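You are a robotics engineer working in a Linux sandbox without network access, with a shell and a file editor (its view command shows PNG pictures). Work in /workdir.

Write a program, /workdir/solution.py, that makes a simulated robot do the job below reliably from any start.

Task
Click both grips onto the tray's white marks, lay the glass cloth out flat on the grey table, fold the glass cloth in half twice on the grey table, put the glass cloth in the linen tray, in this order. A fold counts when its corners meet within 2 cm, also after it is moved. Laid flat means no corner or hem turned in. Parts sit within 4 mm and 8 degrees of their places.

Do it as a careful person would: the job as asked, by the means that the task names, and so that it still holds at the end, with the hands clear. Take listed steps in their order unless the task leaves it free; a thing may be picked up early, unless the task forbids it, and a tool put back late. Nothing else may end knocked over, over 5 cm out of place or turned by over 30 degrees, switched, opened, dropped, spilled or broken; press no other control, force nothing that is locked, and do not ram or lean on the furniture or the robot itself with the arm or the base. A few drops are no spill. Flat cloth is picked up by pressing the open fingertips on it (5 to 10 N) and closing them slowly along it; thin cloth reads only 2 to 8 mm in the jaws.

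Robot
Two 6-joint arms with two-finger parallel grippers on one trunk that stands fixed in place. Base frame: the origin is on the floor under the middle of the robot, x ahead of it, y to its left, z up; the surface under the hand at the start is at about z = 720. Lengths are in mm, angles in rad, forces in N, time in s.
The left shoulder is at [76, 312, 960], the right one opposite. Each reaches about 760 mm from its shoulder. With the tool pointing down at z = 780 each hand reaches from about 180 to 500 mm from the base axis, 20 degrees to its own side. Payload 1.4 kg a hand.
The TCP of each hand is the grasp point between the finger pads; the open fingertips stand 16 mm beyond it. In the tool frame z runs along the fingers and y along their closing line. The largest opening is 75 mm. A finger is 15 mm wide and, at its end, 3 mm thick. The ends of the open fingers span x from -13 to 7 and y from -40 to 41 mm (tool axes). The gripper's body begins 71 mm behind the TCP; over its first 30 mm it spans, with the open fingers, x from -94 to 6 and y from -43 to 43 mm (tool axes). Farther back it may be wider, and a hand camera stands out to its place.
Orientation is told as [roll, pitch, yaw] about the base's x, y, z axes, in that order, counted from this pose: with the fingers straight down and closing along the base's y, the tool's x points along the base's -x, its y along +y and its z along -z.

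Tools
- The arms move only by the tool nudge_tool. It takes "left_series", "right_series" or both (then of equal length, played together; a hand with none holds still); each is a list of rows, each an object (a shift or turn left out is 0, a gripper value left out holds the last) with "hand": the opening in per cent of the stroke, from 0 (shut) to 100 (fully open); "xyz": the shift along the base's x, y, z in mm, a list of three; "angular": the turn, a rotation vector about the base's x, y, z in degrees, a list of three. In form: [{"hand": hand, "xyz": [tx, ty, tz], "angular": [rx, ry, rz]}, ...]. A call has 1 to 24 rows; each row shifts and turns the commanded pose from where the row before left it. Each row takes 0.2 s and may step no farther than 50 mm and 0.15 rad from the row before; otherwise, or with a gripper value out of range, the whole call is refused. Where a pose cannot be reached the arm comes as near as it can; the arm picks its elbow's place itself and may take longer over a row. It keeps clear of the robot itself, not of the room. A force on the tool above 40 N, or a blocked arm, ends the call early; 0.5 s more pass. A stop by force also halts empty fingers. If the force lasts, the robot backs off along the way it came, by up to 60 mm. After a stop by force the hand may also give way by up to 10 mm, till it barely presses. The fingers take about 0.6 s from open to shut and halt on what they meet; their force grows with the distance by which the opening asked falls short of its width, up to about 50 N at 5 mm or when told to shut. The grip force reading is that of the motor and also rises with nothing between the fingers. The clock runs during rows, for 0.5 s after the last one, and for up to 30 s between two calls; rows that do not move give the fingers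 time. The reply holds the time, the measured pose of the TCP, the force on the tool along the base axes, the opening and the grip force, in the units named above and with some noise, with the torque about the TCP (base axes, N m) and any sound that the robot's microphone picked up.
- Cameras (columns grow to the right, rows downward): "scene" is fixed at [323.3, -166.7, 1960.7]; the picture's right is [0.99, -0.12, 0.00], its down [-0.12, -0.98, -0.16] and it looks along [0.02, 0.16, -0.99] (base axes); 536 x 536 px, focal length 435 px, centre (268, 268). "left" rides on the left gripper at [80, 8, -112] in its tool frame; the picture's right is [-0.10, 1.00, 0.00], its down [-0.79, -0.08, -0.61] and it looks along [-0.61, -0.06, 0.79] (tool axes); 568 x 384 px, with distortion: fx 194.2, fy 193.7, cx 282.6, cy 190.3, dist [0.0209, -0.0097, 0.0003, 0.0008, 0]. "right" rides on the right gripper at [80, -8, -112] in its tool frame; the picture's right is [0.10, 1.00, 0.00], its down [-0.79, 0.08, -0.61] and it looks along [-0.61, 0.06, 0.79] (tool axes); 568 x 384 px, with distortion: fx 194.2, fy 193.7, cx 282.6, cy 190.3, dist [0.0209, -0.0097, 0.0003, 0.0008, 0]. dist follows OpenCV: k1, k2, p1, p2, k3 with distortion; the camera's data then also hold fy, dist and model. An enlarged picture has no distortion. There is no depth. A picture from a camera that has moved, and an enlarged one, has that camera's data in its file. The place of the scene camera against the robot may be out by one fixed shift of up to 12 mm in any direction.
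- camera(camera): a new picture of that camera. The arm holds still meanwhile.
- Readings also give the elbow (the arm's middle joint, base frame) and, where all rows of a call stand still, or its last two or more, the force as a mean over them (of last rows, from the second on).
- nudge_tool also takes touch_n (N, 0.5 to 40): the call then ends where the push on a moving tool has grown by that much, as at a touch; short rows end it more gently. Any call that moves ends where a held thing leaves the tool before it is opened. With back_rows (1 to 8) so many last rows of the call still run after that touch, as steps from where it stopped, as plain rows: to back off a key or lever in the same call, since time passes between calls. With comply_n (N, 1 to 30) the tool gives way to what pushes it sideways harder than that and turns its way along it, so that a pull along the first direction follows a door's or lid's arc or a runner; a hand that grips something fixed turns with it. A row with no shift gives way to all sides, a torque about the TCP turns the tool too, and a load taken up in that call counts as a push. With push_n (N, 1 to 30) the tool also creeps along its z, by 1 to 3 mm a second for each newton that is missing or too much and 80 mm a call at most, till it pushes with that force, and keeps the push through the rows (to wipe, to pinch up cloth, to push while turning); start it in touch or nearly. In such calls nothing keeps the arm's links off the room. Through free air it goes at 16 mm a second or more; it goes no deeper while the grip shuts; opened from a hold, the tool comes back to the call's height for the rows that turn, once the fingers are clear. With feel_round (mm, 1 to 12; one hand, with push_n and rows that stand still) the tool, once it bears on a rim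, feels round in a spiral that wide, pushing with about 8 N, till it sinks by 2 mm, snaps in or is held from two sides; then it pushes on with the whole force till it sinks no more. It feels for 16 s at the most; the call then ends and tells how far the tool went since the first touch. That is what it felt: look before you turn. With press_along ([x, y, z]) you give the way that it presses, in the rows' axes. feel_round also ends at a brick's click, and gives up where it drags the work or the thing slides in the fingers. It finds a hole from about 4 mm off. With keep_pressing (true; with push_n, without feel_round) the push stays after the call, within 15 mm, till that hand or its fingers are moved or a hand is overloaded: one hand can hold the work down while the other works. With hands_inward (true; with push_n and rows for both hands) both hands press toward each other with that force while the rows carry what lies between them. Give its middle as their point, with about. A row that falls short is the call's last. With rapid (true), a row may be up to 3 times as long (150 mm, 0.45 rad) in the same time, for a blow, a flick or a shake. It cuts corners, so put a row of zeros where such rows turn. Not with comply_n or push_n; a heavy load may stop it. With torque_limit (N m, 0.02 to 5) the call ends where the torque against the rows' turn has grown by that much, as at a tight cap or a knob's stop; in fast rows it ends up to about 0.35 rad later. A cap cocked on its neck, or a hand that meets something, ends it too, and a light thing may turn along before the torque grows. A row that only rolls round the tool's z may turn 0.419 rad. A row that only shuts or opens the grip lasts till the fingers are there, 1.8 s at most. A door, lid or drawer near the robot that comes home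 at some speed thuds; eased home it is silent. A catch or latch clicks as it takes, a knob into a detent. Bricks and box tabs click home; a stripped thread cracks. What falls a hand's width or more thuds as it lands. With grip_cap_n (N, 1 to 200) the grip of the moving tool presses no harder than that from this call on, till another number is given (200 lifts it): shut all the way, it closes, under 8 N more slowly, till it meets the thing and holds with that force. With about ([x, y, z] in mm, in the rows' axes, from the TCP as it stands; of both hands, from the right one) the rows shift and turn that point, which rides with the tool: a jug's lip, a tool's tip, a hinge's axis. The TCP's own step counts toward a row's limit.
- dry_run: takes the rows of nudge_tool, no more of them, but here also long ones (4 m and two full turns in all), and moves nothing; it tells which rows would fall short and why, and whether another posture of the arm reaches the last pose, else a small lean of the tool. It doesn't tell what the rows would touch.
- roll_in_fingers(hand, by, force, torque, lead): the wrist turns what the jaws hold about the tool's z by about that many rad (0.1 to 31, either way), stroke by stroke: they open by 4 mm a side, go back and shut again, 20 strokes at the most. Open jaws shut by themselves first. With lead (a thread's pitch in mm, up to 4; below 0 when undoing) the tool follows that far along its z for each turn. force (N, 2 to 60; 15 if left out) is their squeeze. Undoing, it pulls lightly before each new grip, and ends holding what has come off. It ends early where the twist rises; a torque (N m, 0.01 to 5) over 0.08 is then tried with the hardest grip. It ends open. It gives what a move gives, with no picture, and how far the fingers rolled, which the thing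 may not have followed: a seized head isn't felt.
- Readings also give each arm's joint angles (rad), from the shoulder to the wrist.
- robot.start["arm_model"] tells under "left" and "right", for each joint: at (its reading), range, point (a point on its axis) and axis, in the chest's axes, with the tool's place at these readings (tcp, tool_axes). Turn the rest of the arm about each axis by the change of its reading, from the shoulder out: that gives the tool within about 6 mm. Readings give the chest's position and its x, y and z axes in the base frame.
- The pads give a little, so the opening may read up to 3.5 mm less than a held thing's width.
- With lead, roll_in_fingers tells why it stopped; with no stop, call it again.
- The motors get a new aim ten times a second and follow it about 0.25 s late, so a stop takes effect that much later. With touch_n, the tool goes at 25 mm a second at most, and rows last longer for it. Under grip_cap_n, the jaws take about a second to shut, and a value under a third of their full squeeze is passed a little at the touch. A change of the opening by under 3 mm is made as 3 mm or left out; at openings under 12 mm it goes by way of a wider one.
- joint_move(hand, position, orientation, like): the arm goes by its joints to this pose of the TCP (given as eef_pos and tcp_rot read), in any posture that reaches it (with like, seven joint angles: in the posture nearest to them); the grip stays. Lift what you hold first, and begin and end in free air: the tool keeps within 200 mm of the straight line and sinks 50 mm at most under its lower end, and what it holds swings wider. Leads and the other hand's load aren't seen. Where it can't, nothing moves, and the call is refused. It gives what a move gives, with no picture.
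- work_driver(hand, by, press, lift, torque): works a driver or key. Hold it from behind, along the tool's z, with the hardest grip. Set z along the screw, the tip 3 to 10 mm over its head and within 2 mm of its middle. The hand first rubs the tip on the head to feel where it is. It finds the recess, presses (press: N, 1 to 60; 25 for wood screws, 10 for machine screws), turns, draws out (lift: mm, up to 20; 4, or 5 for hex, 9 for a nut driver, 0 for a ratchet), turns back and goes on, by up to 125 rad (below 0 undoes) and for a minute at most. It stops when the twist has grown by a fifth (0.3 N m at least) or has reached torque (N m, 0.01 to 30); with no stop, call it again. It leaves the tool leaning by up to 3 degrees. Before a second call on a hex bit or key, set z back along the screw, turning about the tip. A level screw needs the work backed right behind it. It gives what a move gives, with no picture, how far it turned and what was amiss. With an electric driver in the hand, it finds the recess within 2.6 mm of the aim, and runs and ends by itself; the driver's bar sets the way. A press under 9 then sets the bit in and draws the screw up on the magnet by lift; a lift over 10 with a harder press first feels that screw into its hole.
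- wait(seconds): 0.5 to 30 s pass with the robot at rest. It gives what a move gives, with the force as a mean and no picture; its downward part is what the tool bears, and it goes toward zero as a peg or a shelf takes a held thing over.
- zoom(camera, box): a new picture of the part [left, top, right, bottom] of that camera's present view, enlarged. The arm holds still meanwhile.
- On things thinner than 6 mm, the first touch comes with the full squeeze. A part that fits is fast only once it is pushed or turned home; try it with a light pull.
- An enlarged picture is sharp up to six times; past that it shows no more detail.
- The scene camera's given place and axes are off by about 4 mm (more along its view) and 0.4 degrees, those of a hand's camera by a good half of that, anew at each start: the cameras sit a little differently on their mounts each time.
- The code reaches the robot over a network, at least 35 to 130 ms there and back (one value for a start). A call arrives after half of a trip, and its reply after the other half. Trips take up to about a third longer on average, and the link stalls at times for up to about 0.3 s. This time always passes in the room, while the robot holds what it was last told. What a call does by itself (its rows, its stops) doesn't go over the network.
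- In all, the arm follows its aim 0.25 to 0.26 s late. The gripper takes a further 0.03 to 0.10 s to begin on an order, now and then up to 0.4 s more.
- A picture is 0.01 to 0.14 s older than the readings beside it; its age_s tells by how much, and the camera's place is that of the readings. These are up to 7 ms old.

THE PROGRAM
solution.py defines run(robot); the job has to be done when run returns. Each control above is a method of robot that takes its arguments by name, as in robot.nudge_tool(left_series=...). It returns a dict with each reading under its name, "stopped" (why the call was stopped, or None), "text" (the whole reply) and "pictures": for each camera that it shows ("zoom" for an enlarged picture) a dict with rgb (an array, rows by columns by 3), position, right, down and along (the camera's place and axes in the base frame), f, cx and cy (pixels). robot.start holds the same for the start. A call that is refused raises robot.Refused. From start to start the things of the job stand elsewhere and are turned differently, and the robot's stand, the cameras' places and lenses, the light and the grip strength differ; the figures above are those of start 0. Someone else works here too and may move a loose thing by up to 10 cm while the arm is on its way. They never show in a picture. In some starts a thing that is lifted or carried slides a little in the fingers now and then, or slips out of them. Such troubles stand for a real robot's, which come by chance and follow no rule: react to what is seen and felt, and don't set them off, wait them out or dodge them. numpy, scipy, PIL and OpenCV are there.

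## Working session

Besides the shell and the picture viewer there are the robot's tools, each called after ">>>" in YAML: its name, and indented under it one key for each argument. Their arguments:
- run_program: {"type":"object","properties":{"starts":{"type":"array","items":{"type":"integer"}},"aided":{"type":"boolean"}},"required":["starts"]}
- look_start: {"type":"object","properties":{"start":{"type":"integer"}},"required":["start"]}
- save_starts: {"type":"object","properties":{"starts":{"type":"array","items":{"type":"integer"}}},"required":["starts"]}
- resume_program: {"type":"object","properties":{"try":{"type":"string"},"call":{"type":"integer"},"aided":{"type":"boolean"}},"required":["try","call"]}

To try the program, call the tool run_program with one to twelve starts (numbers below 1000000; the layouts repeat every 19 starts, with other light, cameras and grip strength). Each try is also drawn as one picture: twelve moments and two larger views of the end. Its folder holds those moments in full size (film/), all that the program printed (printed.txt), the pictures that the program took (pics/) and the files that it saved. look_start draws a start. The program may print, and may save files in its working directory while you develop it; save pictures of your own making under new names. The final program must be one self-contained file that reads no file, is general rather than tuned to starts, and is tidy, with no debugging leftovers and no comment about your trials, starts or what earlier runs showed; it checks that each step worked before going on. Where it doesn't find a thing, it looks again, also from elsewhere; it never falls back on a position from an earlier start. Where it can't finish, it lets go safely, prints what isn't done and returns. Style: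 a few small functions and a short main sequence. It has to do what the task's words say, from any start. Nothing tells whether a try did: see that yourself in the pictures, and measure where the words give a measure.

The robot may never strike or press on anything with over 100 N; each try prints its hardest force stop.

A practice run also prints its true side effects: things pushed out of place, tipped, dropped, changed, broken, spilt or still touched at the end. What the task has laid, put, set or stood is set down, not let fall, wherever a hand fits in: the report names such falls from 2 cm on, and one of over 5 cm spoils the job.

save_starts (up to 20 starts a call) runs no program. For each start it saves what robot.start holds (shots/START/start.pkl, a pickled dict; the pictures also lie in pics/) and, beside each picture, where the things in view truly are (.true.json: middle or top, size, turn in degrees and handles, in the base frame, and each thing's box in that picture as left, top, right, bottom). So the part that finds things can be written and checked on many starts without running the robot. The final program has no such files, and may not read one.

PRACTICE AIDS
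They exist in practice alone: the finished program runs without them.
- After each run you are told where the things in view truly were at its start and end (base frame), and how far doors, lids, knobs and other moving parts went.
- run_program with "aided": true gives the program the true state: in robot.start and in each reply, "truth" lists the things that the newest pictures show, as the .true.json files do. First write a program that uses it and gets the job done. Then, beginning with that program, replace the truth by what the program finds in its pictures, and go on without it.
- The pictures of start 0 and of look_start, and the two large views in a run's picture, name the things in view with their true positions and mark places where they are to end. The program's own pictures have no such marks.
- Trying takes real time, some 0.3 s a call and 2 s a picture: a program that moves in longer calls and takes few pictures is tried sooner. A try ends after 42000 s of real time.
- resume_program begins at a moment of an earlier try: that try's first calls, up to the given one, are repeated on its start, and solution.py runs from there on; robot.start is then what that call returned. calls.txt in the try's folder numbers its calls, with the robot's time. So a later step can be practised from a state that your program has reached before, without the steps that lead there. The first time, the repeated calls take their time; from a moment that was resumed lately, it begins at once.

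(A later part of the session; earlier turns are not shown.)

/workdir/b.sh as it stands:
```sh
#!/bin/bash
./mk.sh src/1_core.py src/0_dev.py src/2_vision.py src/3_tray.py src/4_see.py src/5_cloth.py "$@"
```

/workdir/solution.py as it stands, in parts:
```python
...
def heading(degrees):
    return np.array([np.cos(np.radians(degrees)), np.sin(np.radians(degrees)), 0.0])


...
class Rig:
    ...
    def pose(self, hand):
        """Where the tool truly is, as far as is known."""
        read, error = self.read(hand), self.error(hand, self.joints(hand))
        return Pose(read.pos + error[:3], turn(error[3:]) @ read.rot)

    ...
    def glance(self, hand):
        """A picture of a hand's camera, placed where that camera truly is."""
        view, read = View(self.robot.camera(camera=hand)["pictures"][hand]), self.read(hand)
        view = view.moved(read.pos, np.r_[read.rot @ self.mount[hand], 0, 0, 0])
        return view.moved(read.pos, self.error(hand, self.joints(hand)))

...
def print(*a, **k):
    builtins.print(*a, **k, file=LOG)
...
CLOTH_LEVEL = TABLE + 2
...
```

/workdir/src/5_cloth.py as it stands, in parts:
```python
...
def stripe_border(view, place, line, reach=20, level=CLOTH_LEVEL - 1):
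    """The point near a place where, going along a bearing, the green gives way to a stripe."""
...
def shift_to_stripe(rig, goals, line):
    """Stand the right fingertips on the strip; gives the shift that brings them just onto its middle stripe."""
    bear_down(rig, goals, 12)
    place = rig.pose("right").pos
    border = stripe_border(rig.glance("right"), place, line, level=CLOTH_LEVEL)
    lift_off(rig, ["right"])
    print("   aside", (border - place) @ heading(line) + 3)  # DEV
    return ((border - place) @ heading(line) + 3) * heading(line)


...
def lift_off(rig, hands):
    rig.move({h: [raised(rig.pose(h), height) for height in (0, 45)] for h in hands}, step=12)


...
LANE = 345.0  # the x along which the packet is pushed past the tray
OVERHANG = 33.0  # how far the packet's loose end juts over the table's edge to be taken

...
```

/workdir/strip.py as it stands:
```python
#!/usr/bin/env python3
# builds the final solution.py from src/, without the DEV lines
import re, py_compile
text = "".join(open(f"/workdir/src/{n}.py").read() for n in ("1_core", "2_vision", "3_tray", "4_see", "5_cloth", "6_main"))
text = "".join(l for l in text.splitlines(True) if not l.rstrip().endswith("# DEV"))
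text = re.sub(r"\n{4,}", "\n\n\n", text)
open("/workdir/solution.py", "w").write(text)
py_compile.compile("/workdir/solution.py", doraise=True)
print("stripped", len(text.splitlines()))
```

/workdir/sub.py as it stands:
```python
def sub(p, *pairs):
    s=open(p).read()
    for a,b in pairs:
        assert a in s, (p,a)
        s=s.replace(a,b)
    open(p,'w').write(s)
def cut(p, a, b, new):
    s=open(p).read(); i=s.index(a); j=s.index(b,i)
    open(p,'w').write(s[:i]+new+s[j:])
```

View /workdir/m.png

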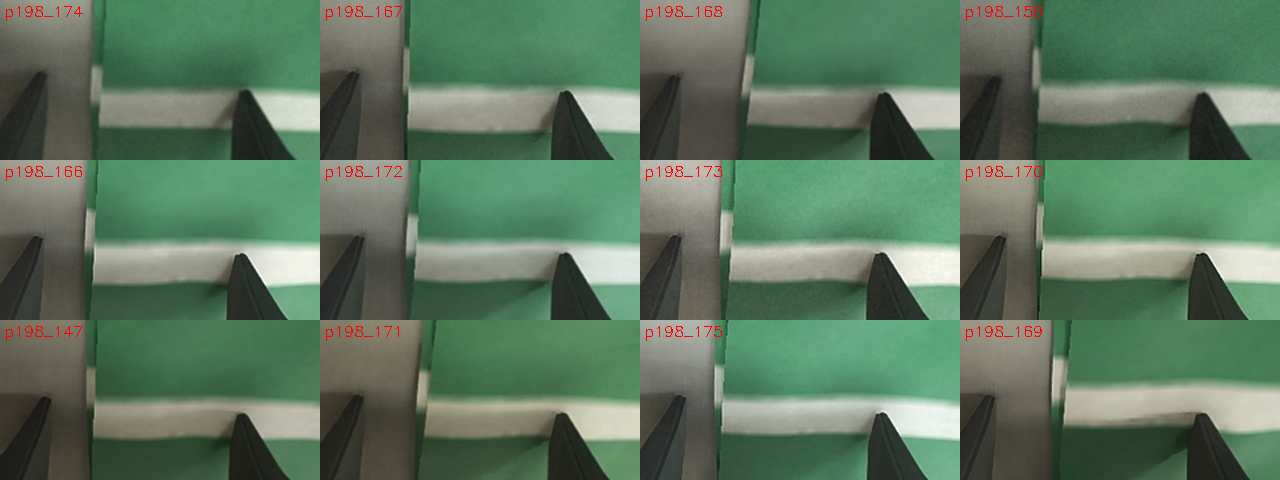

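```bash
cd /workdir && python3 - <<'E'
from sub import sub
sub('src/5_cloth.py',
("""    place = rig.pose("right").pos
    border = stripe_border(rig.glance("right"), place, line, level=CLOTH_LEVEL)
    lift_off(rig, ["right"])
    print("   aside", (border - place) @ heading(line) + 3)  # DEV
    return ((border - place) @ heading(line) + 3) * heading(line)
""","""    border = stripe_border(rig.glance("right"), rig.pose("right").pos, line, level=CLOTH_LEVEL)
    lift_off(rig, ["right"])
    print("   aside", (border - goals["right"].pos) @ heading(line) + 2)  # DEV
    return ((border - goals["right"].pos) @ heading(line) + 2) * heading(line)
"""),
("OVERHANG = 33.0","OVERHANG = 29.5"))
E
./strip.py && python3 dev/unused.py; wc -l solution.py; sed -n 1,420p solution.py
```

```text
stripped 1497
local outline {'view'}
undefined set()
long []
1497 solution.py
"""Click two grips onto a tray, spread a glass cloth, fold it twice and lay it in the tray.

All places are in the frame of the scene camera's picture. The hand cameras are matched against what
that picture shows, and a running estimate of the arms' joint errors turns such places into commands.
"""
import copy
from collections import namedtuple
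from contextlib import suppress
from itertools import product

import cv2
import numpy as np
from scipy import ndimage
from scipy.spatial import cKDTree
from scipy.spatial.transform import Rotation

HANDS = ("left", "right")
UP = np.array([0.0, 0.0, 1.0])
TOOL_DOWN = np.diag([-1.0, 1.0, -1.0])
TABLE = 720.0
TIP = 16.5  # from the TCP down to where the fingertips touch
STROKE = 75.0
TRUNK = 238.0  # how far ahead an upright wrist has to stay to clear the robot
JOINT_STIFFNESS = np.array([70.0, 70.0, 70.0, 8.7, 8.7, 8.7])  # N m per rad

Pose = namedtuple("Pose", "pos rot")
norm = np.linalg.norm


class Trouble(Exception):
    """A step did not go as planned."""


# ---------------------------------------------------------------- geometry

def unit(vector):
    return np.asarray(vector, float) / (norm(vector) + 1e-12)


def turn(rotation_vector):
    return cv2.Rodrigues(np.asarray(rotation_vector, float))[0]


def turn_between(start, end):
    return Rotation.from_matrix(end @ start.T).as_rotvec()


def heading(degrees):
    return np.array([np.cos(np.radians(degrees)), np.sin(np.radians(degrees)), 0.0])


def bearing(vector):
    return np.degrees(np.arctan2(vector[1], vector[0]))


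def wrap(degrees, period=360.0):
    return (degrees + period / 2) % period - period / 2


def at(place, z):
    return np.array([place[0], place[1], z], float)


def raised(pose, height):
    return Pose(pose.pos + height * UP, pose.rot)


def facing(degrees, lean=0.0):
    """The tool with its camera behind it and its fingers leaning toward a bearing; it closes across that."""
    return turn(np.radians(degrees) * UP) @ turn([0.0, -np.radians(lean), 0.0]) @ TOOL_DOWN


# ---------------------------------------------------------------- the robot

class Arm:
    """Kinematics of one arm."""

    def __init__(self, model, chest):
        self.real = [i for i, axis in enumerate(model["axis"]) if norm(axis) > 0.5]
        self.home = np.array(model["at"])[self.real]
        self.low, self.high = np.array(model["range"])[self.real].T
        self.points = np.array(model["point"])[self.real] + chest
        self.axes = np.array([unit(model["axis"][i]) for i in self.real])
        self.tool = Pose(np.array(model["tcp"]) + chest, np.array(model["tool_axes"]).T)

    def forward(self, joints):
        """The tool's pose, and its shift and turn per rad of each joint."""
        rot, shift, points, axes = np.eye(3), np.zeros(3), [], []
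        for axis, point, angle in zip(self.axes, self.points, joints - self.home):
            points.append(rot @ point + shift)
            axes.append(rot @ axis)
            step = turn(axis * angle)
            shift, rot = shift + rot @ (point - step @ point), rot @ step
        pose = Pose(rot @ self.tool.pos + shift, rot @ self.tool.rot)
        return pose, np.vstack([np.cross(axes, pose.pos - np.array(points)).T, np.array(axes).T])

    def solve(self, pose, margin=0.0):
        """The joint angles that come nearest to a pose, and whether they reach it."""
        low, high = self.low + margin * np.array([1, 1, 5, 1, 1, 1]), self.high - margin
        scale = np.repeat([1.0, 200.0], 3)
        joints = self.home.copy()
        for _ in range(25):
            now, slopes = self.forward(joints)
            miss, slopes = scale * np.r_[pose.pos - now.pos, turn_between(now.rot, pose.rot)], scale[:, None] * slopes
            if norm(miss) < 0.3:
                return joints, True
            step = np.linalg.solve(slopes.T @ slopes + 30 * np.eye(6), slopes.T @ miss)
            joints = np.clip(joints + step * min(1.0, 0.5 / np.abs(step).max()), low, high)
        return joints, False


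class Calibration:
    """A Kalman filter for both arms' joint errors and the scene camera's shift."""

    FIRST = np.radians([0.7, 0.7, 1.0, 2.5, 2.0, 2.5])
    DRIFT = np.radians([0.25, 0.25, 0.35, 0.9, 0.6, 0.6])
    SWUNG = np.radians([0.0, 0.0, 0.0, 3.5, 2.0, 1.0])  # the play in a wrist that has been swung far round

    def __init__(self):
        self.state = np.zeros(15)
        self.spread = np.diag(np.r_[self.FIRST, self.FIRST, 9.0, 9.0, 1.5] ** 2)
        self.posture = {}

    @staticmethod
    def effect(hand, slopes):
        blocks = [slopes * (hand == other) for other in HANDS]
        return np.hstack(blocks + [np.eye(6, 3)])

    def error(self, hand, slopes):
        return self.effect(hand, slopes) @ self.state

    def doubt(self, hand, joints, slopes):
        """The covariance of the error at a new posture."""
        share = min(1.0, 0.1 + norm(joints - self.posture.get(hand, joints)))
        self.posture[hand] = joints
        own = np.arange(6) + 6 * HANDS.index(hand)
        self.spread[own, own] += share * self.DRIFT ** 2
        effect = self.effect(hand, slopes)
        return effect @ self.spread @ effect.T

    def loosened(self, hand, play):
        """A copy that allows for more play in a hand's joints."""
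        other, own = copy.deepcopy(self), np.arange(6) + 6 * HANDS.index(hand)
        other.spread[own, own] += play ** 2
        return other

    def learn(self, hand, slopes, change, before, after):
        gain = self.spread @ self.effect(hand, slopes).T @ np.linalg.inv(before)
        self.state += gain @ change
        self.spread -= gain @ (before - after) @ gain.T


class Rig:
    """The robot with its commanded poses, its latest readings and its calibration."""

    def __init__(self, robot):
        self.robot, self.now = robot, robot.start
        self.scene = View(robot.start["pictures"]["scene"])
        self.cast = self.scene.cast * colour_cast(self.scene.sample(grid(at((480, -20), TABLE), (200, 380), step=2)))
        self.arms = {h: Arm(robot.start["arm_model"][h], np.array(self.now["chest position"])) for h in HANDS}
        self.aim = {h: self.read(h) for h in HANDS}
        self.trim = {h: np.zeros(6) for h in HANDS}  # what the joints' sag and friction take from a command just now
        self.jolted = set()  # hands whose command is not known well since a stop
        self.mount = {h: np.zeros(3) for h in HANDS}  # how far each camera sits off its given place, in tool axes
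        self.clicks = 0
        self.calibration = Calibration()

    def read(self, hand):
        rot = Rotation.from_euler("xyz", self.now[hand + "_tcp_rot"]).as_matrix() @ TOOL_DOWN
        return Pose(np.array(self.now[hand + "_eef_pos"]), rot)

    def joints(self, hand):
        return np.array(self.now[hand + "_joint angles"])[self.arms[hand].real]

    def width(self, hand):
        return self.now[hand + "_grip_width"]

    def error(self, hand, joints):
        return self.calibration.error(hand, self.arms[hand].forward(joints)[1])

    def pose(self, hand):
        """Where the tool truly is, as far as is known."""
        read, error = self.read(hand), self.error(hand, self.joints(hand))
        return Pose(read.pos + error[:3], turn(error[3:]) @ read.rot)

    def command(self, hand, pose, load=(0.0, 0.0, 0.0)):
        """The command that brings the tool truly to a pose, also where a load (N) acts on its fingertips."""
        arm = self.arms[hand]
        slopes = arm.forward(arm.solve(pose)[0])[1]
        torques = slopes.T @ np.r_[load, np.cross(-TIP * UP, load)] / 1000
        change = self.trim[hand] - self.calibration.error(hand, slopes) - slopes @ (torques / JOINT_STIFFNESS)
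        return Pose(pose.pos + change[:3], turn(change[3:]) @ pose.rot)

    def reaches(self, hand, pose, load=(0.0, 0.0, 0.0)):
        goal = self.command(hand, pose, load)
        overhang = 42 * max(0.0, -goal.rot[0, 0]) + 105 * min(goal.rot[0, 2], 0.55)
        beside = abs((goal.pos + goal.rot @ (94, 0, -112))[1]) > 520  # the camera is past the trunk's end
        return (beside or goal.pos[0] - overhang > TRUNK) and self.arms[hand].solve(goal, 0.08)[1]

    def play(self, rows, **options):
        """Send rows; a refusal, a stop, a slip or a row that falls short is trouble."""
        for first in range(0, len(next(iter(rows.values()))), 24):
            try:
                self.now = self.robot.nudge_tool(**{h + "_series": r[first:first + 24] for h, r in rows.items()}, **options)
            except self.robot.Refused as refusal:
                self.now = {**self.now, "stopped": f"refused: {refusal}", "text": ""}
            self.clicks += any(line.startswith("heard") and ("snap" in line or "click" in line) for line in self.now["text"].splitlines())
            if self.now["stopped"] or "out of reach" in self.now["text"]:
                self.aim.update({h: self.read(h) for h in rows})
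                self.jolted.update(rows)
                raise Trouble(self.now["stopped"] or "a place is out of reach")

    def steer(self, paths, step=30.0, openings=(), **options):
        """Play paths of commanded poses, at most step mm a row, with an opening of the jaws for each pose if given."""
        rows = {h: [] for h in paths}
        for index, goals in enumerate(zip(*paths.values())):
            legs = {h: (goal.pos - self.aim[h].pos, turn_between(self.aim[h].rot, goal.rot)) for h, goal in zip(paths, goals)}
            count = int(max(max(norm(shift) / step, norm(spin) / min(0.14, 0.006 * step)) for shift, spin in legs.values())) + 1
            jaws = {"hand": 100 * openings[index] / STROKE} if len(openings) else {}
            for hand, (shift, spin) in legs.items():
                rows[hand] += [{"xyz": (shift / count).tolist(), "angular": np.degrees(spin / count).tolist(), **jaws}] * count
            self.aim.update(zip(paths, goals))
        self.play(rows, **options)

    def move(self, paths, step=30.0, load=(0.0, 0.0, 0.0), **options):
        """Move hands together through true poses: one pose or a list of them for each."""
        paths = {h: [path] if isinstance(path, Pose) else path for h, path in paths.items()}
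        self.steer({h: [self.command(h, pose, load) for pose in path] for h, path in paths.items()}, step, **options)

    def travel(self, goals):
        """Move hands through free air the way that their joints turn, rising or sinking evenly."""
        paths = {}
        for hand, goal in goals.items():
            arm, start = self.arms[hand], self.pose(hand)
            self.trim[hand] = np.zeros(6)
            if hand in self.jolted:
                self.jolted.remove(hand)
                self.aim[hand] = self.read(hand)
            first, last = arm.solve(start)[0], arm.solve(goal)[0]
            between = {share: arm.forward(first + share * (last - first))[0] for share in (0.25, 0.5, 0.75)}
            rise = (goal.pos - start.pos)[2]
            paths[hand] = [Pose(at(pose.pos, start.pos[2] + share * rise), pose.rot) for share, pose in between.items()] + [goal]
        self.move(paths, step=48)

    def settle(self, goals, within=1.0, tries=4):
        """Go to poses in free air and work off what the soft joints fall short of them."""
        self.move(goals, step=15)
        for _ in range(tries):
            misses = {h: np.r_[goal.pos - self.pose(h).pos, turn_between(self.pose(h).rot, goal.rot)] for h, goal in goals.items()}
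            if all(norm(miss[:3]) < within and norm(miss[3:]) < 0.009 * within for miss in misses.values()):
                return
            for hand, miss in misses.items():
                self.trim[hand] += 0.9 * miss
            self.move(goals)

    def press(self, goals, force):
        """Bear down on what the tools rest on at these poses, without skidding."""
        self.move(goals, step=7, load=force * UP)

    def rests_at(self, hand, goal, fingers=2):
        """Correct the calibration by a tool that rests at a goal's height, and on two fingers at its slope; gives both misses."""
        joints, pose = self.joints(hand), self.pose(hand)
        slopes = self.arms[hand].forward(joints)[1]
        before = self.calibration.doubt(hand, joints, slopes)
        felt = np.array([np.r_[UP, 0, 0, 0], np.r_[0, 0, 0, np.cross(pose.rot[:, 1], UP)]])
        miss = np.array([goal.pos[2] - pose.pos[2], goal.rot[2, 1] - pose.rot[2, 1]])
        gain = before @ felt.T @ np.linalg.inv(felt @ before @ felt.T + np.diag([0.4, 0.002 if fingers == 2 else 1.0]) ** 2)
        self.calibration.learn(hand, slopes, gain @ miss, before, before - gain @ felt @ before)
        return miss

    def unload(self, hands):
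        """Take the push off the tools, so that they cannot spring forward."""
        with suppress(Trouble):
            self.steer({h: [raised(self.read(h), 2)] for h in hands}, step=20)

    def jaws(self, hands, *openings, **options):
        self.play({h: [{"hand": 100 * mm / STROKE} for mm in openings] for h in hands}, **options)

    def look(self, centre, half):
        """The scene camera's enlarged picture of a square on the table."""
        corners = self.scene.pixels([at(centre, TABLE) + 1.2 * half * heading(angle) for angle in range(0, 360, 30)])
        size = np.array(self.scene.image.shape[1::-1])
        span = int(min(np.ptp(corners, axis=0).max(), size.min()))
        left, top = np.clip(corners.mean(0) - span / 2, 0, size - span).astype(int).tolist()
        reply = self.robot.zoom(camera="scene", box=[left, top, left + span, top + span])
        return View(reply["pictures"]["zoom"], self.cast)

    def glance(self, hand):
        """A picture of a hand's camera, placed where that camera truly is."""
        view, read = View(self.robot.camera(camera=hand)["pictures"][hand]), self.read(hand)
        view = view.moved(read.pos, np.r_[read.rot @ self.mount[hand], 0, 0, 0])
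        return view.moved(read.pos, self.error(hand, self.joints(hand)))

    def sight_fingers(self, hand):
        """Learn how a camera sits on its hand from where it shows the tip of the shut fingers."""
        self.jaws([hand], 0)
        view, pose, steps = self.glance(hand), self.pose(hand), np.arange(-12, 12.1, 0.25)
        tip, across = pose.pos + pose.rot @ [5.0, 0.0, 15.3], pose.rot[:, 1]
        down = np.cross(unit(tip - view.centre), across)
        light = view.sample(tip + steps[:, None, None] * down + steps[None, :, None] * across).max(-1)
        dark = biggest(light < np.sqrt(np.percentile(light, 2) * np.median(light)))
        top = np.argmax(dark.sum(1) > 8)
        end = dark[top + 6:top + 18]
        if abs(steps[top]) < 7 and 3.5 < end.sum() / 48 < 6.5:
            self.mount[hand] -= (steps[top] * down + (end * steps).sum() / end.sum() * across) @ pose.rot

    def locate(self, hand, outline, colour, least=60):
        """Correct the calibration by matching a hand's picture to a known outline; gives the corrected picture."""
        view, pose, joints = self.glance(hand), self.pose(hand), self.joints(hand)
        places, normals = borders(colour(view.image))
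        clear = clear_of_fingers(view, pose, self.width(hand), places)
        slopes, (points, tangents) = self.arms[hand].forward(joints)[1], outline(view)

        def draw(change):
            return drawn(view.moved(pose.pos, change), points, tangents)

        def match(play):
            calibration = self.calibration.loosened(hand, play)
            before = calibration.doubt(hand, joints, slopes)
            change, after, fitted = align(places[clear], normals[clear], draw, before)
            calibration.learn(hand, slopes, change, before, after)
            return fitted * (change @ np.linalg.solve(before, change) < 45), change, calibration

        strict, loose = match(0.0), match(2 * Calibration.FIRST)
        fitted, change, calibration = loose if loose[0] > 1.15 * strict[0] else strict
        if fitted < least:
            raise Trouble("the hand camera does not see things where they were")
        self.calibration = calibration
        return view.moved(pose.pos, change)


PARKED = {"left": Pose(np.array([170.0, 520.0, 960.0]), facing(30)), "right": Pose(np.array([130.0, -80.0, 1010.0]), facing(75, 14))}
LOOKOUT = {"right": Pose(np.array([310.0, -170.0, 1055.0]), facing(0, 15)), "left": Pose(np.array([310.0, 290.0, 1055.0]), facing(0, 15))}


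def park(rig, hands=HANDS):
    """Take hands up and out of the scene camera's way."""
    poses = {h: rig.pose(h) for h in hands}
    with suppress(Trouble):
        rig.move({h: Pose(at(pose.pos, max(pose.pos[2], 830)), pose.rot) for h, pose in poses.items()}, step=40)
    rig.travel({h: PARKED[h] for h in hands})


def let_go(rig, hands):
    """Open hands where they are, and park them."""
    opening = max(40, *(rig.width(h) for h in hands))
    for _ in range(4):
        rig.unload(hands)
        with suppress(Trouble):
            rig.jaws(hands, opening)
        if min(rig.width(h) for h in hands) > opening - 5:
            break
    park(rig, hands)


def search(rig, find, *args):
    """Let a function find its thing with the scene camera or else with a hand's, from high over the table."""
    for hand, lookout in LOOKOUT.items():
        with suppress(Trouble):
            return find(rig.look, *args)
        rig.jaws([hand], STROKE)
        rig.travel({hand: lookout})
        view = rig.glance(hand)
        park(rig, [hand])
        with suppress(Trouble):
            return find(lambda centre, half: view, *args)
    return find(rig.look, *args)

# ---------------------------------------------------------------- pictures

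def colour_cast(image):
    """The tint of what should be grey."""
    some = image.reshape(-1, 3)[::5]
    grey = some[(np.ptp(some, axis=1) < 0.22 * some.max(1)) & (some.max(1) > 70)]
    return np.median(grey / grey.mean(1, keepdims=True), axis=0) if len(grey) > 200 else np.ones(3)


class View:
    """A picture, freed of distortion and colour cast, with its camera."""

    def __init__(self, picture, cast=None):
        self.centre = np.array(picture["position"], float)
        self.axes = np.array([picture["right"], picture["down"], picture["along"]], float).T
        self.focal = np.array([picture["f"], picture.get("fy", picture["f"])])
        self.middle = np.array([picture["cx"], picture["cy"]]) - 0.5
        rgb = picture["rgb"]
        if "dist" in picture:
            lens = np.array([[self.focal[0], 0, self.middle[0]], [0, self.focal[1], self.middle[1]], [0, 0, 1]])
            rgb = cv2.undistort(rgb, lens, np.array(picture["dist"], float))
        image = cv2.GaussianBlur(rgb.astype(np.float32), (0, 0), 0.7)
        self.cast = colour_cast(image) if cast is None else cast
        self.image = (image / self.cast).astype(np.float32)
        self.scored = {None: self.image}

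    def moved(self, pivot, change):
        """The same picture with its camera shifted, and turned about a pivot."""
        view, spin = copy.copy(self), turn(change[3:])
        view.centre, view.axes = pivot + change[:3] + spin @ (self.centre - pivot), spin @ self.axes
        return view

    def pixels(self, points):
        local = (np.asarray(points, float) - self.centre) @ self.axes
        return local[..., :2] / np.maximum(local[..., 2:], 1.0) * self.focal + self.middle

    def sample(self, points, score=None):
        """The picture's colours, or a score of them, at a two-dimensional array of points."""
        where = self.pixels(points).astype(np.float32)
        if score not in self.scored:
            self.scored[score] = score(self.image)
        return cv2.remap(self.scored[score], where[..., 0], where[..., 1], cv2.INTER_LINEAR)


def grid(centre, half, degrees=0.0, step=1.0):
    """Level points round a centre, out to half[0] along a bearing and half[1] across it."""
    along, across = (np.arange(-reach, reach + step / 2, step) for reach in np.broadcast_to(half, 2))
    return centre + along[:, None, None] * heading(degrees) + across[None, :, None] * heading(degrees + 90)


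def greenness(image):
    return (image[..., 1] - image[..., 0]) / (image[..., 1] + image[..., 0] + 20) - 0.09
```

```bash
cd /workdir && cat strip.py; sed -n 420,860p solution.py
```

```text
#!/usr/bin/env python3
# builds the final solution.py from src/, without the DEV lines
import re, py_compile
text = "".join(open(f"/workdir/src/{n}.py").read() for n in ("1_core", "2_vision", "3_tray", "4_see", "5_cloth", "6_main"))
text = "".join(l for l in text.splitlines(True) if not l.rstrip().endswith("# DEV"))
text = re.sub(r"\n{4,}", "\n\n\n", text)
open("/workdir/solution.py", "w").write(text)
py_compile.compile("/workdir/solution.py", doraise=True)
print("stripped", len(text.splitlines()))
    return (image[..., 1] - image[..., 0]) / (image[..., 1] + image[..., 0] + 20) - 0.09


def lightness(image):
    return image.mean(-1)


def saturation(image):
    return (image[..., 1] - image[..., 2]) / (image[..., 1] + image[..., 2] + 20)


def yellow_hue(image):
    red, green, blue = np.moveaxis(image, -1, 0)
    return np.minimum(saturation(image) - 0.07, (0.4 * (green - blue) - np.abs(red - 1.08 * green)) / (green + 20))


def tray_colour(image):
    colours = image[yellow_hue(image) > 0]
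    if len(colours) < 500:
        raise Trouble("the tray is not in sight")
    return np.median(colours[colours[:, 1] > 0.75 * np.percentile(colours[:, 1], 95)], axis=0)


def yellowness(image):
    colour = tray_colour(image)
    score = np.minimum(2 * yellow_hue(image), 0.4 * ((image[..., 1] - image[..., 2]) / (colour[1] - colour[2]) - 0.4))
    enclosed = cv2.morphologyEx((score > 0).astype(np.uint8), cv2.MORPH_CLOSE, np.ones((35, 35)))
    shaded = (cv2.erode(enclosed, np.ones((5, 5))) > 0) & (saturation(image) > 0.75 * saturation(colour))
    return np.where(shaded, np.maximum(score, 0.05), score)


def darkness(image):
    return np.minimum(0.58 - image[..., 1] / tray_colour(image)[1], 0.32 - saturation(image))


def brownness(image):
    red, green, blue = np.moveaxis(image, -1, 0)
    return np.minimum((red - blue) / (red + blue + 20) - 0.07, np.minimum(red - green - 0.45 * (green - blue), 10) / 100)


def biggest(mask):
    labels, count = ndimage.label(mask)
    return labels == 1 + np.argmax(np.bincount(labels.ravel())[1:]) if count else mask


def cluster(mask, reach):
    """The biggest group of a mask's patches that come within twice a reach of each other."""
    return biggest(ndimage.binary_dilation(mask, iterations=reach)) & mask


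def rectangle_round(points):
    """The middle, the sides (long one first) and the bearing of the smallest rectangle round level points."""
    centre, size, angle = cv2.minAreaRect(points[:, :2].astype(np.float32))
    return np.array(centre), np.sort(size)[::-1], wrap(angle + 90 * (size[0] < size[1]), 180)


def borders(score):
    """Where a score changes sign: places as (column, row), and unit normals that point uphill."""
    inside = score > 0
    rows, cols = np.nonzero(inside & ~ndimage.binary_erosion(inside, border_value=1))
    slopes = np.gradient(cv2.GaussianBlur(np.tanh(12 * score), (0, 0), 1.5))
    normals = np.c_[slopes[1][rows, cols], slopes[0][rows, cols]]
    normals /= norm(normals, axis=1, keepdims=True) + 1e-9
    return np.c_[cols, rows] - 0.45 * normals, normals


def clear_of_fingers(view, pose, width, places):
    """Which places of a hand's picture are neither at its margin nor at the gripper."""
    tip = view.pixels(pose.pos + TIP * pose.rot[:, 2])
    across, below = (places - tip).T
    inside = (places > 5).all(1) & (places < np.array(view.image.shape[1::-1]) - 6).all(1)
    return inside & ((below < -8) | (np.abs(across) > 0.72 * width + 20 + 1.05 * below))


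def drawn(view, points, tangents):
    """An anticlockwise outline as a view shows it: places and inward normals."""
    places = view.pixels(points)
    along = view.pixels(points + tangents) - places
    return places, np.c_[along[:, 1], -along[:, 0]] / (norm(along, axis=1, keepdims=True) + 1e-9)


def align(places, normals, draw, prior):
    """Fit draw(change) -> (places, normals) to seen borders: the change, its covariance, the number that fit."""
    root = np.linalg.cholesky(prior)
    guess = np.zeros(len(root))
    for gate in (40, 28, 20, 14, 10, 7, 5, 4, 3, 2.5, 2, 2):
        model, front = draw(root @ guess)
        weight = 2.0 * gate + 4
        far, near = cKDTree(np.c_[model, weight * front]).query(np.c_[places, weight * normals])
        miss = ((places - model[near]) * front[near]).sum(1)
        trust = (far < 1.5 * gate + 4) / (1 + (2.5 * miss / gate) ** 2) ** 2 / (1.0 + gate) ** 2
        slopes = np.array([((draw(root @ guess + 0.01 * way)[0] - model)[near] * front[near]).sum(1) * 100 for way in root.T])
        certainty = (slopes * trust) @ slopes.T + np.eye(len(root))
        guess += np.linalg.solve(certainty, (slopes * trust) @ miss - guess)
    return root @ guess, root @ np.linalg.solve(certainty, root.T), int(((np.abs(miss) < 1.5) & (far < 7)).sum())


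# ---------------------------------------------------------------- the tray and its grips

FLOOR, RIM, WALL = TABLE + 5, TABLE + 40, 4.0
GRIP_LENGTH, GRIP_WIDTH, GRIP_HEIGHT = 80.0, 14.0, 22.0
SLOT = 12.0  # how far a grip goes down over the rim
GRASP = 20.0  # from a held grip's foot up to the TCP
CARRY = RIM + GRASP + 9
NEAR, FAR = -1, 1


class Tray(namedtuple("Tray", "centre yaw bare")):
    """The tray's place, and the sides whose white marks are in view."""

    HALF = np.array([165.0, 125.0])

    def point(self, along, across, z):
        return at(self.centre, z) + along * heading(self.yaw) + across * heading(self.yaw + 90)

    def local(self, places):
        return (places - at(self.centre, 0)) @ np.c_[heading(self.yaw), heading(self.yaw + 90)]

    def mark(self, side):
        return self.point(side * (self.HALF[0] - WALL / 2), 0, RIM)

    def right_edge(self):
        return min(self.point(end * self.HALF[0], -self.HALF[1], 0)[1] for end in (NEAR, FAR))

    def level_under(self, place):
        """The height at which a grip's foot stands there."""
        beyond = (np.abs(self.local(place)) - self.HALF).max()
        return FLOOR if beyond < -8 else TABLE if beyond > 6 else RIM - SLOT + 2

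    def outline(self, view):
        """The yellow silhouette: the rim where a wall is seen from within, else the wall's shaded foot, and the marks' ends."""
        radius, points, tangents = 20.0, [], []
        for quarter, signs in enumerate(((1, 1), (-1, 1), (-1, -1), (1, -1))):
            hub, start = self.point(*(self.HALF - radius) * signs, 0), self.yaw + 90 * quarter
            straight = np.arange(0, 2 * (self.HALF[quarter % 2] - radius), 2.0)
            steps = [(angle, 0.0) for angle in range(0, 90, 6)] + [(90, run) for run in straight]
            points += [hub + radius * heading(start + angle) + run * heading(start + 180) for angle, run in steps]
            tangents += [heading(start + angle + 90) for angle, _ in steps]
        points, tangents = np.array(points), np.array(tangents)
        points[:, 2] = np.where(np.cross(tangents, view.centre - points)[:, 2] > 0, RIM - 1, TABLE + 9)
        yellow = np.abs(self.local(points)[:, 1]) > GRIP_LENGTH / 2 + 6
        pieces = [(points[yellow], tangents[yellow])]
        profile = [(self.HALF[0] - min(run, WALL), RIM - max(run - WALL, 0)) for run in range(14)]
        for side, end in product(self.bare, (-1, 1)):
            over = np.array([self.point(side * along, end * GRIP_LENGTH / 2, z) for along, z in profile])
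            pieces.append((over[:-1], -side * end * np.diff(over, axis=0)))
        return [np.vstack(part) for part in zip(*pieces)]


def find_tray(look, bare=()):
    points = grid(at((450, 250), RIM), 400, step=4)
    yellow = ndimage.binary_opening(look(points[100, 100], 400).sample(points, yellowness) > 0)
    centre, size, line = rectangle_round(points[cluster(yellow, 8)])
    if np.abs(size - 2 * Tray.HALF).max() > 40:
        raise Trouble("the tray is not in sight")
    rough = np.r_[centre, line]
    view = look(centre, 210)

    def tray(change):
        return Tray(rough[:2] + change[:2], rough[2] + change[2], tuple(bare))

    change = align(*borders(yellowness(view.image)), lambda c: drawn(view, *tray(c).outline(view)), np.diag([15.0, 15.0, 5.0]) ** 2)[0]
    return tray(change)


def find_grips(view, centre, half):
    """The middles and bearings of dark bars of a grip's size."""
    points = grid(centre, half, step=0.5)
    dark, found = view.sample(points, darkness), []
    for least in (0.14, 0.07, 0.0, -0.07):  # the strictest first, since it leaves out a bar's shadow
        labels, _ = ndimage.label(cv2.morphologyEx((dark > least).astype(np.uint8), cv2.MORPH_OPEN, np.ones((9, 9))))
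        for label in np.nonzero(np.bincount(labels.ravel())[1:] > 2500)[0] + 1:
            blob = points[labels == label]
            spreads, axes = np.linalg.eigh(np.cov(blob[:, :2].T))
            width, length = np.sqrt(12 * np.abs(spreads))
            bar = 11.5 < width < 30 and 70 < length < 95 and len(blob) / 4 > 0.96 * width * length
            if bar and np.percentile(dark[labels == label], 85) > 0.1 and all(norm(blob.mean(0) - other) > 10 for other, _ in found):
                found.append((blob.mean(0), bearing(axes[:, 1])))
    return found


def loose_grip(look, tray, side):
    """The loose grip that is nearest to a mark."""
    grips = find_grips(look(tray.centre, 270), at(tray.centre, FLOOR + GRIP_HEIGHT / 2), 260)
    loose = [grip for grip in grips if all(norm(grip[0] - tray.mark(done)) > 45 for done in (NEAR, FAR) if done not in tray.bare)]
    loose = [grip for grip in loose if grip[0][0] > TRUNK + 15]  # the robot's own stand has dark bars too
    if not loose:
        raise Trouble("no loose grip is in sight")
    return min(loose, key=lambda grip: (tray.level_under(grip[0]) == TABLE, norm(grip[0] - tray.mark(side))))


def astride(rig, place, line):
    """The left tool upright at a place, set to close across a line."""
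    poses = [Pose(place, facing(wrap(line + 90, 180) - 90 + half)) for half in (0, 180)]
    poses = [pose for pose in poses if rig.reaches("left", pose) and rig.reaches("left", raised(pose, 30))]
    if not poses:
        raise Trouble("a place on the tray is out of reach")
    return min(poses, key=lambda pose: abs(rig.arms["left"].solve(pose)[0][5]) + 0.2 * norm(turn_between(pose.rot, rig.pose("left").rot)))


def holds(rig, width, spare=1.5):
    return -3.5 < rig.width("left") - width < spare


def grasp(rig, goal, width, spare=1.5):
    """Come down astride a thing of that width and shut the fingers on it."""
    rig.jaws(["left"], width + 28)
    rig.settle({"left": raised(goal, 26)}, within=2)
    rig.settle({"left": goal}, within=2, tries=1)
    rig.jaws(["left"], 0)
    if not holds(rig, width, spare):
        raise Trouble("the fingers did not get hold")


def pick_grip(rig, tray, centre, line):
    """Take a grip by its middle and lift it just over the rim's height."""
    foot = tray.level_under(centre)
    goal = astride(rig, at(centre, foot + GRASP), line)
    rig.jaws(["left"], 60)
    for height in (100, 55):
        rig.travel({"left": raised(goal, height)})
        view = rig.locate("left", tray.outline, yellowness)
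    seen = [grip for grip in find_grips(view, at(centre, foot + GRIP_HEIGHT / 2), 70) if norm((grip[0] - centre)[:2]) < 20]
    if not seen:
        raise Trouble("the grip is no longer there")
    centre, line = seen[0]
    goal = Pose(at(centre, foot + GRASP), turn(np.radians(wrap(line - bearing(goal.rot[:, 0]), 180)) * UP) @ goal.rot)
    grasp(rig, goal, GRIP_WIDTH)
    rig.move({"left": Pose(at(centre, CARRY), goal.rot)}, step=20)


def held_middle(view, pose):
    """How far the middle of the held grip lies from the TCP, judged by its sides and its end under the camera."""
    line = bearing(-pose.rot[:, 0])
    top = grid(pose.pos - 27 * heading(line) + (GRIP_HEIGHT - GRASP - 1) * UP, (6, 16), line, 0.25)
    for least in (0.0, 0.07, 0.14, 0.2):  # ever stricter, till shadows are left out
        dark = biggest(view.sample(top, darkness) > least)
        if dark.mean() * 32 < GRIP_WIDTH + 1:
            break
    if abs(dark.mean() * 32 - GRIP_WIDTH) > 4:
        raise Trouble("the grip does not lie straight in the fingers")
    across = (top[dark].mean(0) - pose.pos) @ heading(line + 90)
    foot = grid(pose.pos - 40 * heading(line) + across * heading(line + 90) - GRASP * UP, (25, 16), line, 0.25)
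    ends = np.where(biggest(view.sample(foot, darkness) > least), (foot - pose.pos) @ heading(line), 0.0).min(0)
    along = np.sort(ends)[12] + GRIP_LENGTH / 2
    return along * heading(line) + across * heading(line + 90)


def mark_middle(view, tray, side, line):
    """The middle of a white mark, judged by its end under the camera."""
    colours = view.sample(grid(tray.mark(side) - GRIP_LENGTH / 2 * heading(line) - UP, (15, 0.5), line, 0.25)).mean(1)
    whiteness = colours[:, 2] / (colours[:, 1] + 1)
    bare, white = np.median(whiteness[:12]), np.median(whiteness[-12:])
    if white - bare < 0.15:
        raise Trouble("the white mark is not in sight")
    return tray.mark(side) + (15 - 30 * np.mean(whiteness > (bare + white) / 2)) * heading(line)


def line_up(rig, tray, side):
    """Bring the held grip over a mark; gives the pose in which it would sit home."""
    over = astride(rig, at(tray.mark(side), CARRY), tray.yaw + 90)
    rig.travel({"left": Pose(over.pos - 45 * side * heading(tray.yaw), over.rot)})
    view, along = rig.locate("left", tray.outline, yellowness), -over.rot[:, 0]
    seat = mark_middle(view, tray, side, bearing(along)) - held_middle(view, rig.pose("left")) + (GRASP - SLOT) * UP
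    rig.settle({"left": Pose(seat + (SLOT + 7) * UP, over.rot)}, within=2.5)
    before = rig.pose("left").pos
    rig.locate("left", tray._replace(bare=[other for other in tray.bare if other != side]).outline, yellowness)
    return Pose(seat + along * (along @ (rig.pose("left").pos - before)), over.rot)


def slot_on(rig, seat):
    """Lower the held grip over the rim; where it lands on the rim's top, try a little to each side."""
    for offset in (0, 1.4, -1.4, 2.8, -2.8):
        goal = Pose(seat.pos + offset * seat.rot[:, 1], seat.rot)
        rig.settle({"left": raised(goal, SLOT + 4)}, within=0.8)
        for force in (2, 9):
            rig.press({"left": raised(goal, 5)}, force)
            if rig.pose("left").pos[2] < seat.pos[2] + 0.6 * SLOT:
                return goal
    raise Trouble("the grip would not go over the rim")


def press_home(rig, seat):
    """Slot the held grip on and press till it snaps, which it does only right on its mark."""
    clicks = rig.clicks
    for offset in (-0.5, -3, 2, -5.5, 4.5):
        goal = slot_on(rig, Pose(seat.pos + offset * seat.rot[:, 0], seat.rot))
        for force in (9, 16, 22, 27):
            with suppress(Trouble):
                rig.press({"left": goal}, force)
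            if rig.clicks > clicks:
                return
        rig.move({"left": raised(goal, SLOT + 4)}, step=10)
    raise Trouble("the grip did not snap on")


def fit_grip(rig, tray, side):
    """Take a loose grip and click it on; one that will not go on is stood back in the tray."""
    pick_grip(rig, tray, *search(rig, loose_grip, tray, side))
    try:
        press_home(rig, line_up(rig, tray, side))
    except Trouble:
        if holds(rig, GRIP_WIDTH):
            rot = facing(bearing(-rig.pose("left").rot[:, 0]))
            rig.travel({"left": Pose(at(rig.pose("left").pos, CARRY + 15), rot)})
            rig.move({"left": [Pose(tray.point(0, 0, z), rot) for z in (CARRY + 15, FLOOR + GRASP)]}, step=15)
        raise


def slide_tray(rig, tray, target):
    """Slide the tray by its left wall till it stands like another one, or as much of the way as the reach allows."""
    for share, along, lean in product((1.0, 0.6, 0.3), (-80, -50, -110, 0, 60), (10, 15, 20, 5, 25, 0, 30)):
        stop = Tray(tray.centre + share * (target.centre - tray.centre), tray.yaw + share * (target.yaw - tray.yaw), ())
        start, goal = (Pose(each.point(along, Tray.HALF[1] - WALL / 2, RIM + 4), facing(each.yaw, lean)) for each in (tray, stop))
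        if all(rig.reaches("left", raised(pose, height)) for pose in (start, goal) for height in (0, 60)):
            break
    else:
        raise Trouble("the tray is out of reach")
    rig.jaws(["left"], 34)
    rig.travel({"left": raised(start, 60)})
    rig.locate("left", tray.outline, yellowness)
    grasp(rig, start, WALL, spare=8)  # the cloth may lie against the wall
    rig.settle({"left": goal}, within=4, tries=2)


def bring_tray(rig, target, within=12):
    """Slide the tray till the camera shows it at a place."""
    for _ in range(5):
        try:
            tray = search(rig, find_tray)
            if norm(tray.centre - target.centre) < within and abs(tray.yaw - target.yaw) < within / 3:
                return tray
            slide_tray(rig, tray, target)
        except Trouble as trouble:
            print(f"Looking again: {trouble}.")
        let_go(rig, ["left"])
    raise Trouble("the tray would not slide")


def shift_needed(rig, tray, side, margin):
    """How far ahead the tray has to go for a mark to be within reach by a margin."""
    for shift in range(0, 200, 5):
        with suppress(Trouble):
            astride(rig, at(tray.mark(side), CARRY) + side * (margin - shift) * heading(0), tray.yaw + 90)
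            return -side * shift
    raise Trouble("the tray is out of reach")


def fit_grips(rig):
    """Click on the near grip and then the far one, sliding the tray so that each mark is within reach."""
    bare = [NEAR, FAR]
    for _ in range(14):
        try:
            tray = search(rig, find_tray, bare)
            if not bare:
                return
            if shift_needed(rig, tray, bare[0], 12):
                slide_tray(rig, tray, tray._replace(centre=tray.centre + (shift_needed(rig, tray, bare[0], 25), 0)))
            else:
                fit_grip(rig, tray, bare[0])
                bare.pop(0)
        except Trouble as trouble:
            print(f"Looking again: {trouble}.")
        let_go(rig, ["left"])
    raise Trouble("the grips would not go on")


# ---------------------------------------------------------------- seeing the cloth

CLOTH_LEVEL = TABLE + 2
LONG, SHORT = 492.0, 338.0
STRIPE = 14.0  # white stripes run along the long side, the first one on its very edge
FLAT, STRIP, PACKET = (497.0, 323.0), (497.0, 158.0), (252.0, 158.0)  # what the green measures after none, one and two folds

Corner = namedtuple("Corner", "score place inward hand hemmed")
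Corner.__doc__ = "A corner that lies open. Looking inward along its short edge, it is on the side of that hand."


def side_of(hand):
    return 1 if hand == "left" else -1


def left_edge(look, tray):
    """The y at which the floor shows beside the table, left of the tray."""
    points = grid(tray.point(50, 170, TABLE), (180, 130))
    view = look(points[180, 130], 180)
    floor = cluster(ndimage.binary_opening(view.sample(points, brownness) > 0, iterations=3), 5)
    floor &= (np.abs(tray.local(points)) > Tray.HALF + 6).any(-1)
    if floor.any(1).sum() < 60:
        raise Trouble("the table's edge is not in sight")
    edge = np.percentile(points[0, floor[floor.any(1)].argmax(1), 1], 20)
    return edge - 14 * max(0.0, view.centre[1] - edge) / (view.centre[2] - TABLE)  # from beyond the edge, the top's side shows too


def box_means(image, step):
    """A function that gives, for each cell, the mean over a box at given distances (mm) from it."""
    pad = int(100 / step)
    sums = cv2.integral(np.pad(image.astype(np.float32), pad, mode="edge"))

    def mean(rows, cols):
        (top, bottom), (left, right) = (sorted(round(mm / step) + pad for mm in span) for span in (rows, cols))
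        part = lambda row, col: sums[row:row + image.shape[0], col:col + image.shape[1]]
        return (part(bottom, right) - part(top, right) - part(bottom, left) + part(top, left)) / ((bottom - top) * (right - left))

    return mean


def find_corners(view, centre, half, bearings, step=2.0, doubt=1.0):
    """Corners of the cloth: a square green patch with bare table beyond it. A hem that does not show costs at most a doubt."""
    found = []
    for inward in bearings:
        points = grid(at(centre, CLOTH_LEVEL), half, inward, step)
        green, light = box_means(view.sample(points, greenness) > 0, step), box_means(view.sample(points, lightness) + 1, step)
        for hand in HANDS:
            way = -side_of(hand) * np.array([1, 1])
            square = (green((0, 12), way * (0, 44)) + green((0, 16), way * (0, 10)) - 1 - green((-10, 0), way * (0, 44))
                      - 2 * green((-26, -10), way * (-10, 44)) - green((-10, 16), way * (-10, 0)))
            bare = np.maximum(light((-26, -18), way * (2, 42)), light((-12, -2), way * (-12, -4)))
            hem = light((-10, -4), way * (2, 42)) / bare - 1
            stripe = green((20, 58), way * (2, 30)) - green((72, 82), way * (2, 30))
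            contrast = np.minimum(0.09, 255 / bare - 1.11)  # a hem cannot outshine a table that is itself white in the picture
            for hemmed, score in ((True, square - np.clip(5 * (contrast - hem), 0, doubt)),
                                  (False, square - (1 - stripe) / 2 - 5 * np.maximum(hem - 0.05, 0))):
                for cell in np.argwhere((score > 0.6) & (score == ndimage.maximum_filter(score, 9))):
                    place = points[tuple(cell)] - step / 2 * (heading(inward) + heading(inward + 90)) - hemmed * STRIPE * heading(inward)
                    found.append(Corner(score[tuple(cell)], place, wrap(inward), hand, hemmed))
    best = []
    for corner in sorted(found, key=lambda corner: -corner.score):
        if all(norm(corner.place - other.place) > 30 for other in best):
            best.append(corner)
    return best


def green_outline(view, points):
    """The borders of the green, on a millimetre grid along the base's axes, for cloth that lies level."""
    places, normals = borders(view.sample(points, greenness))
    return points[0, 0] + np.c_[places[:, ::-1], np.zeros(len(places))], np.c_[normals[:, 0], -normals[:, 1], np.zeros(len(places))]


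class Cloth:
    """The cloth as a camera shows it, with the middle, the sides and the bearing of a rectangle round its green."""
```

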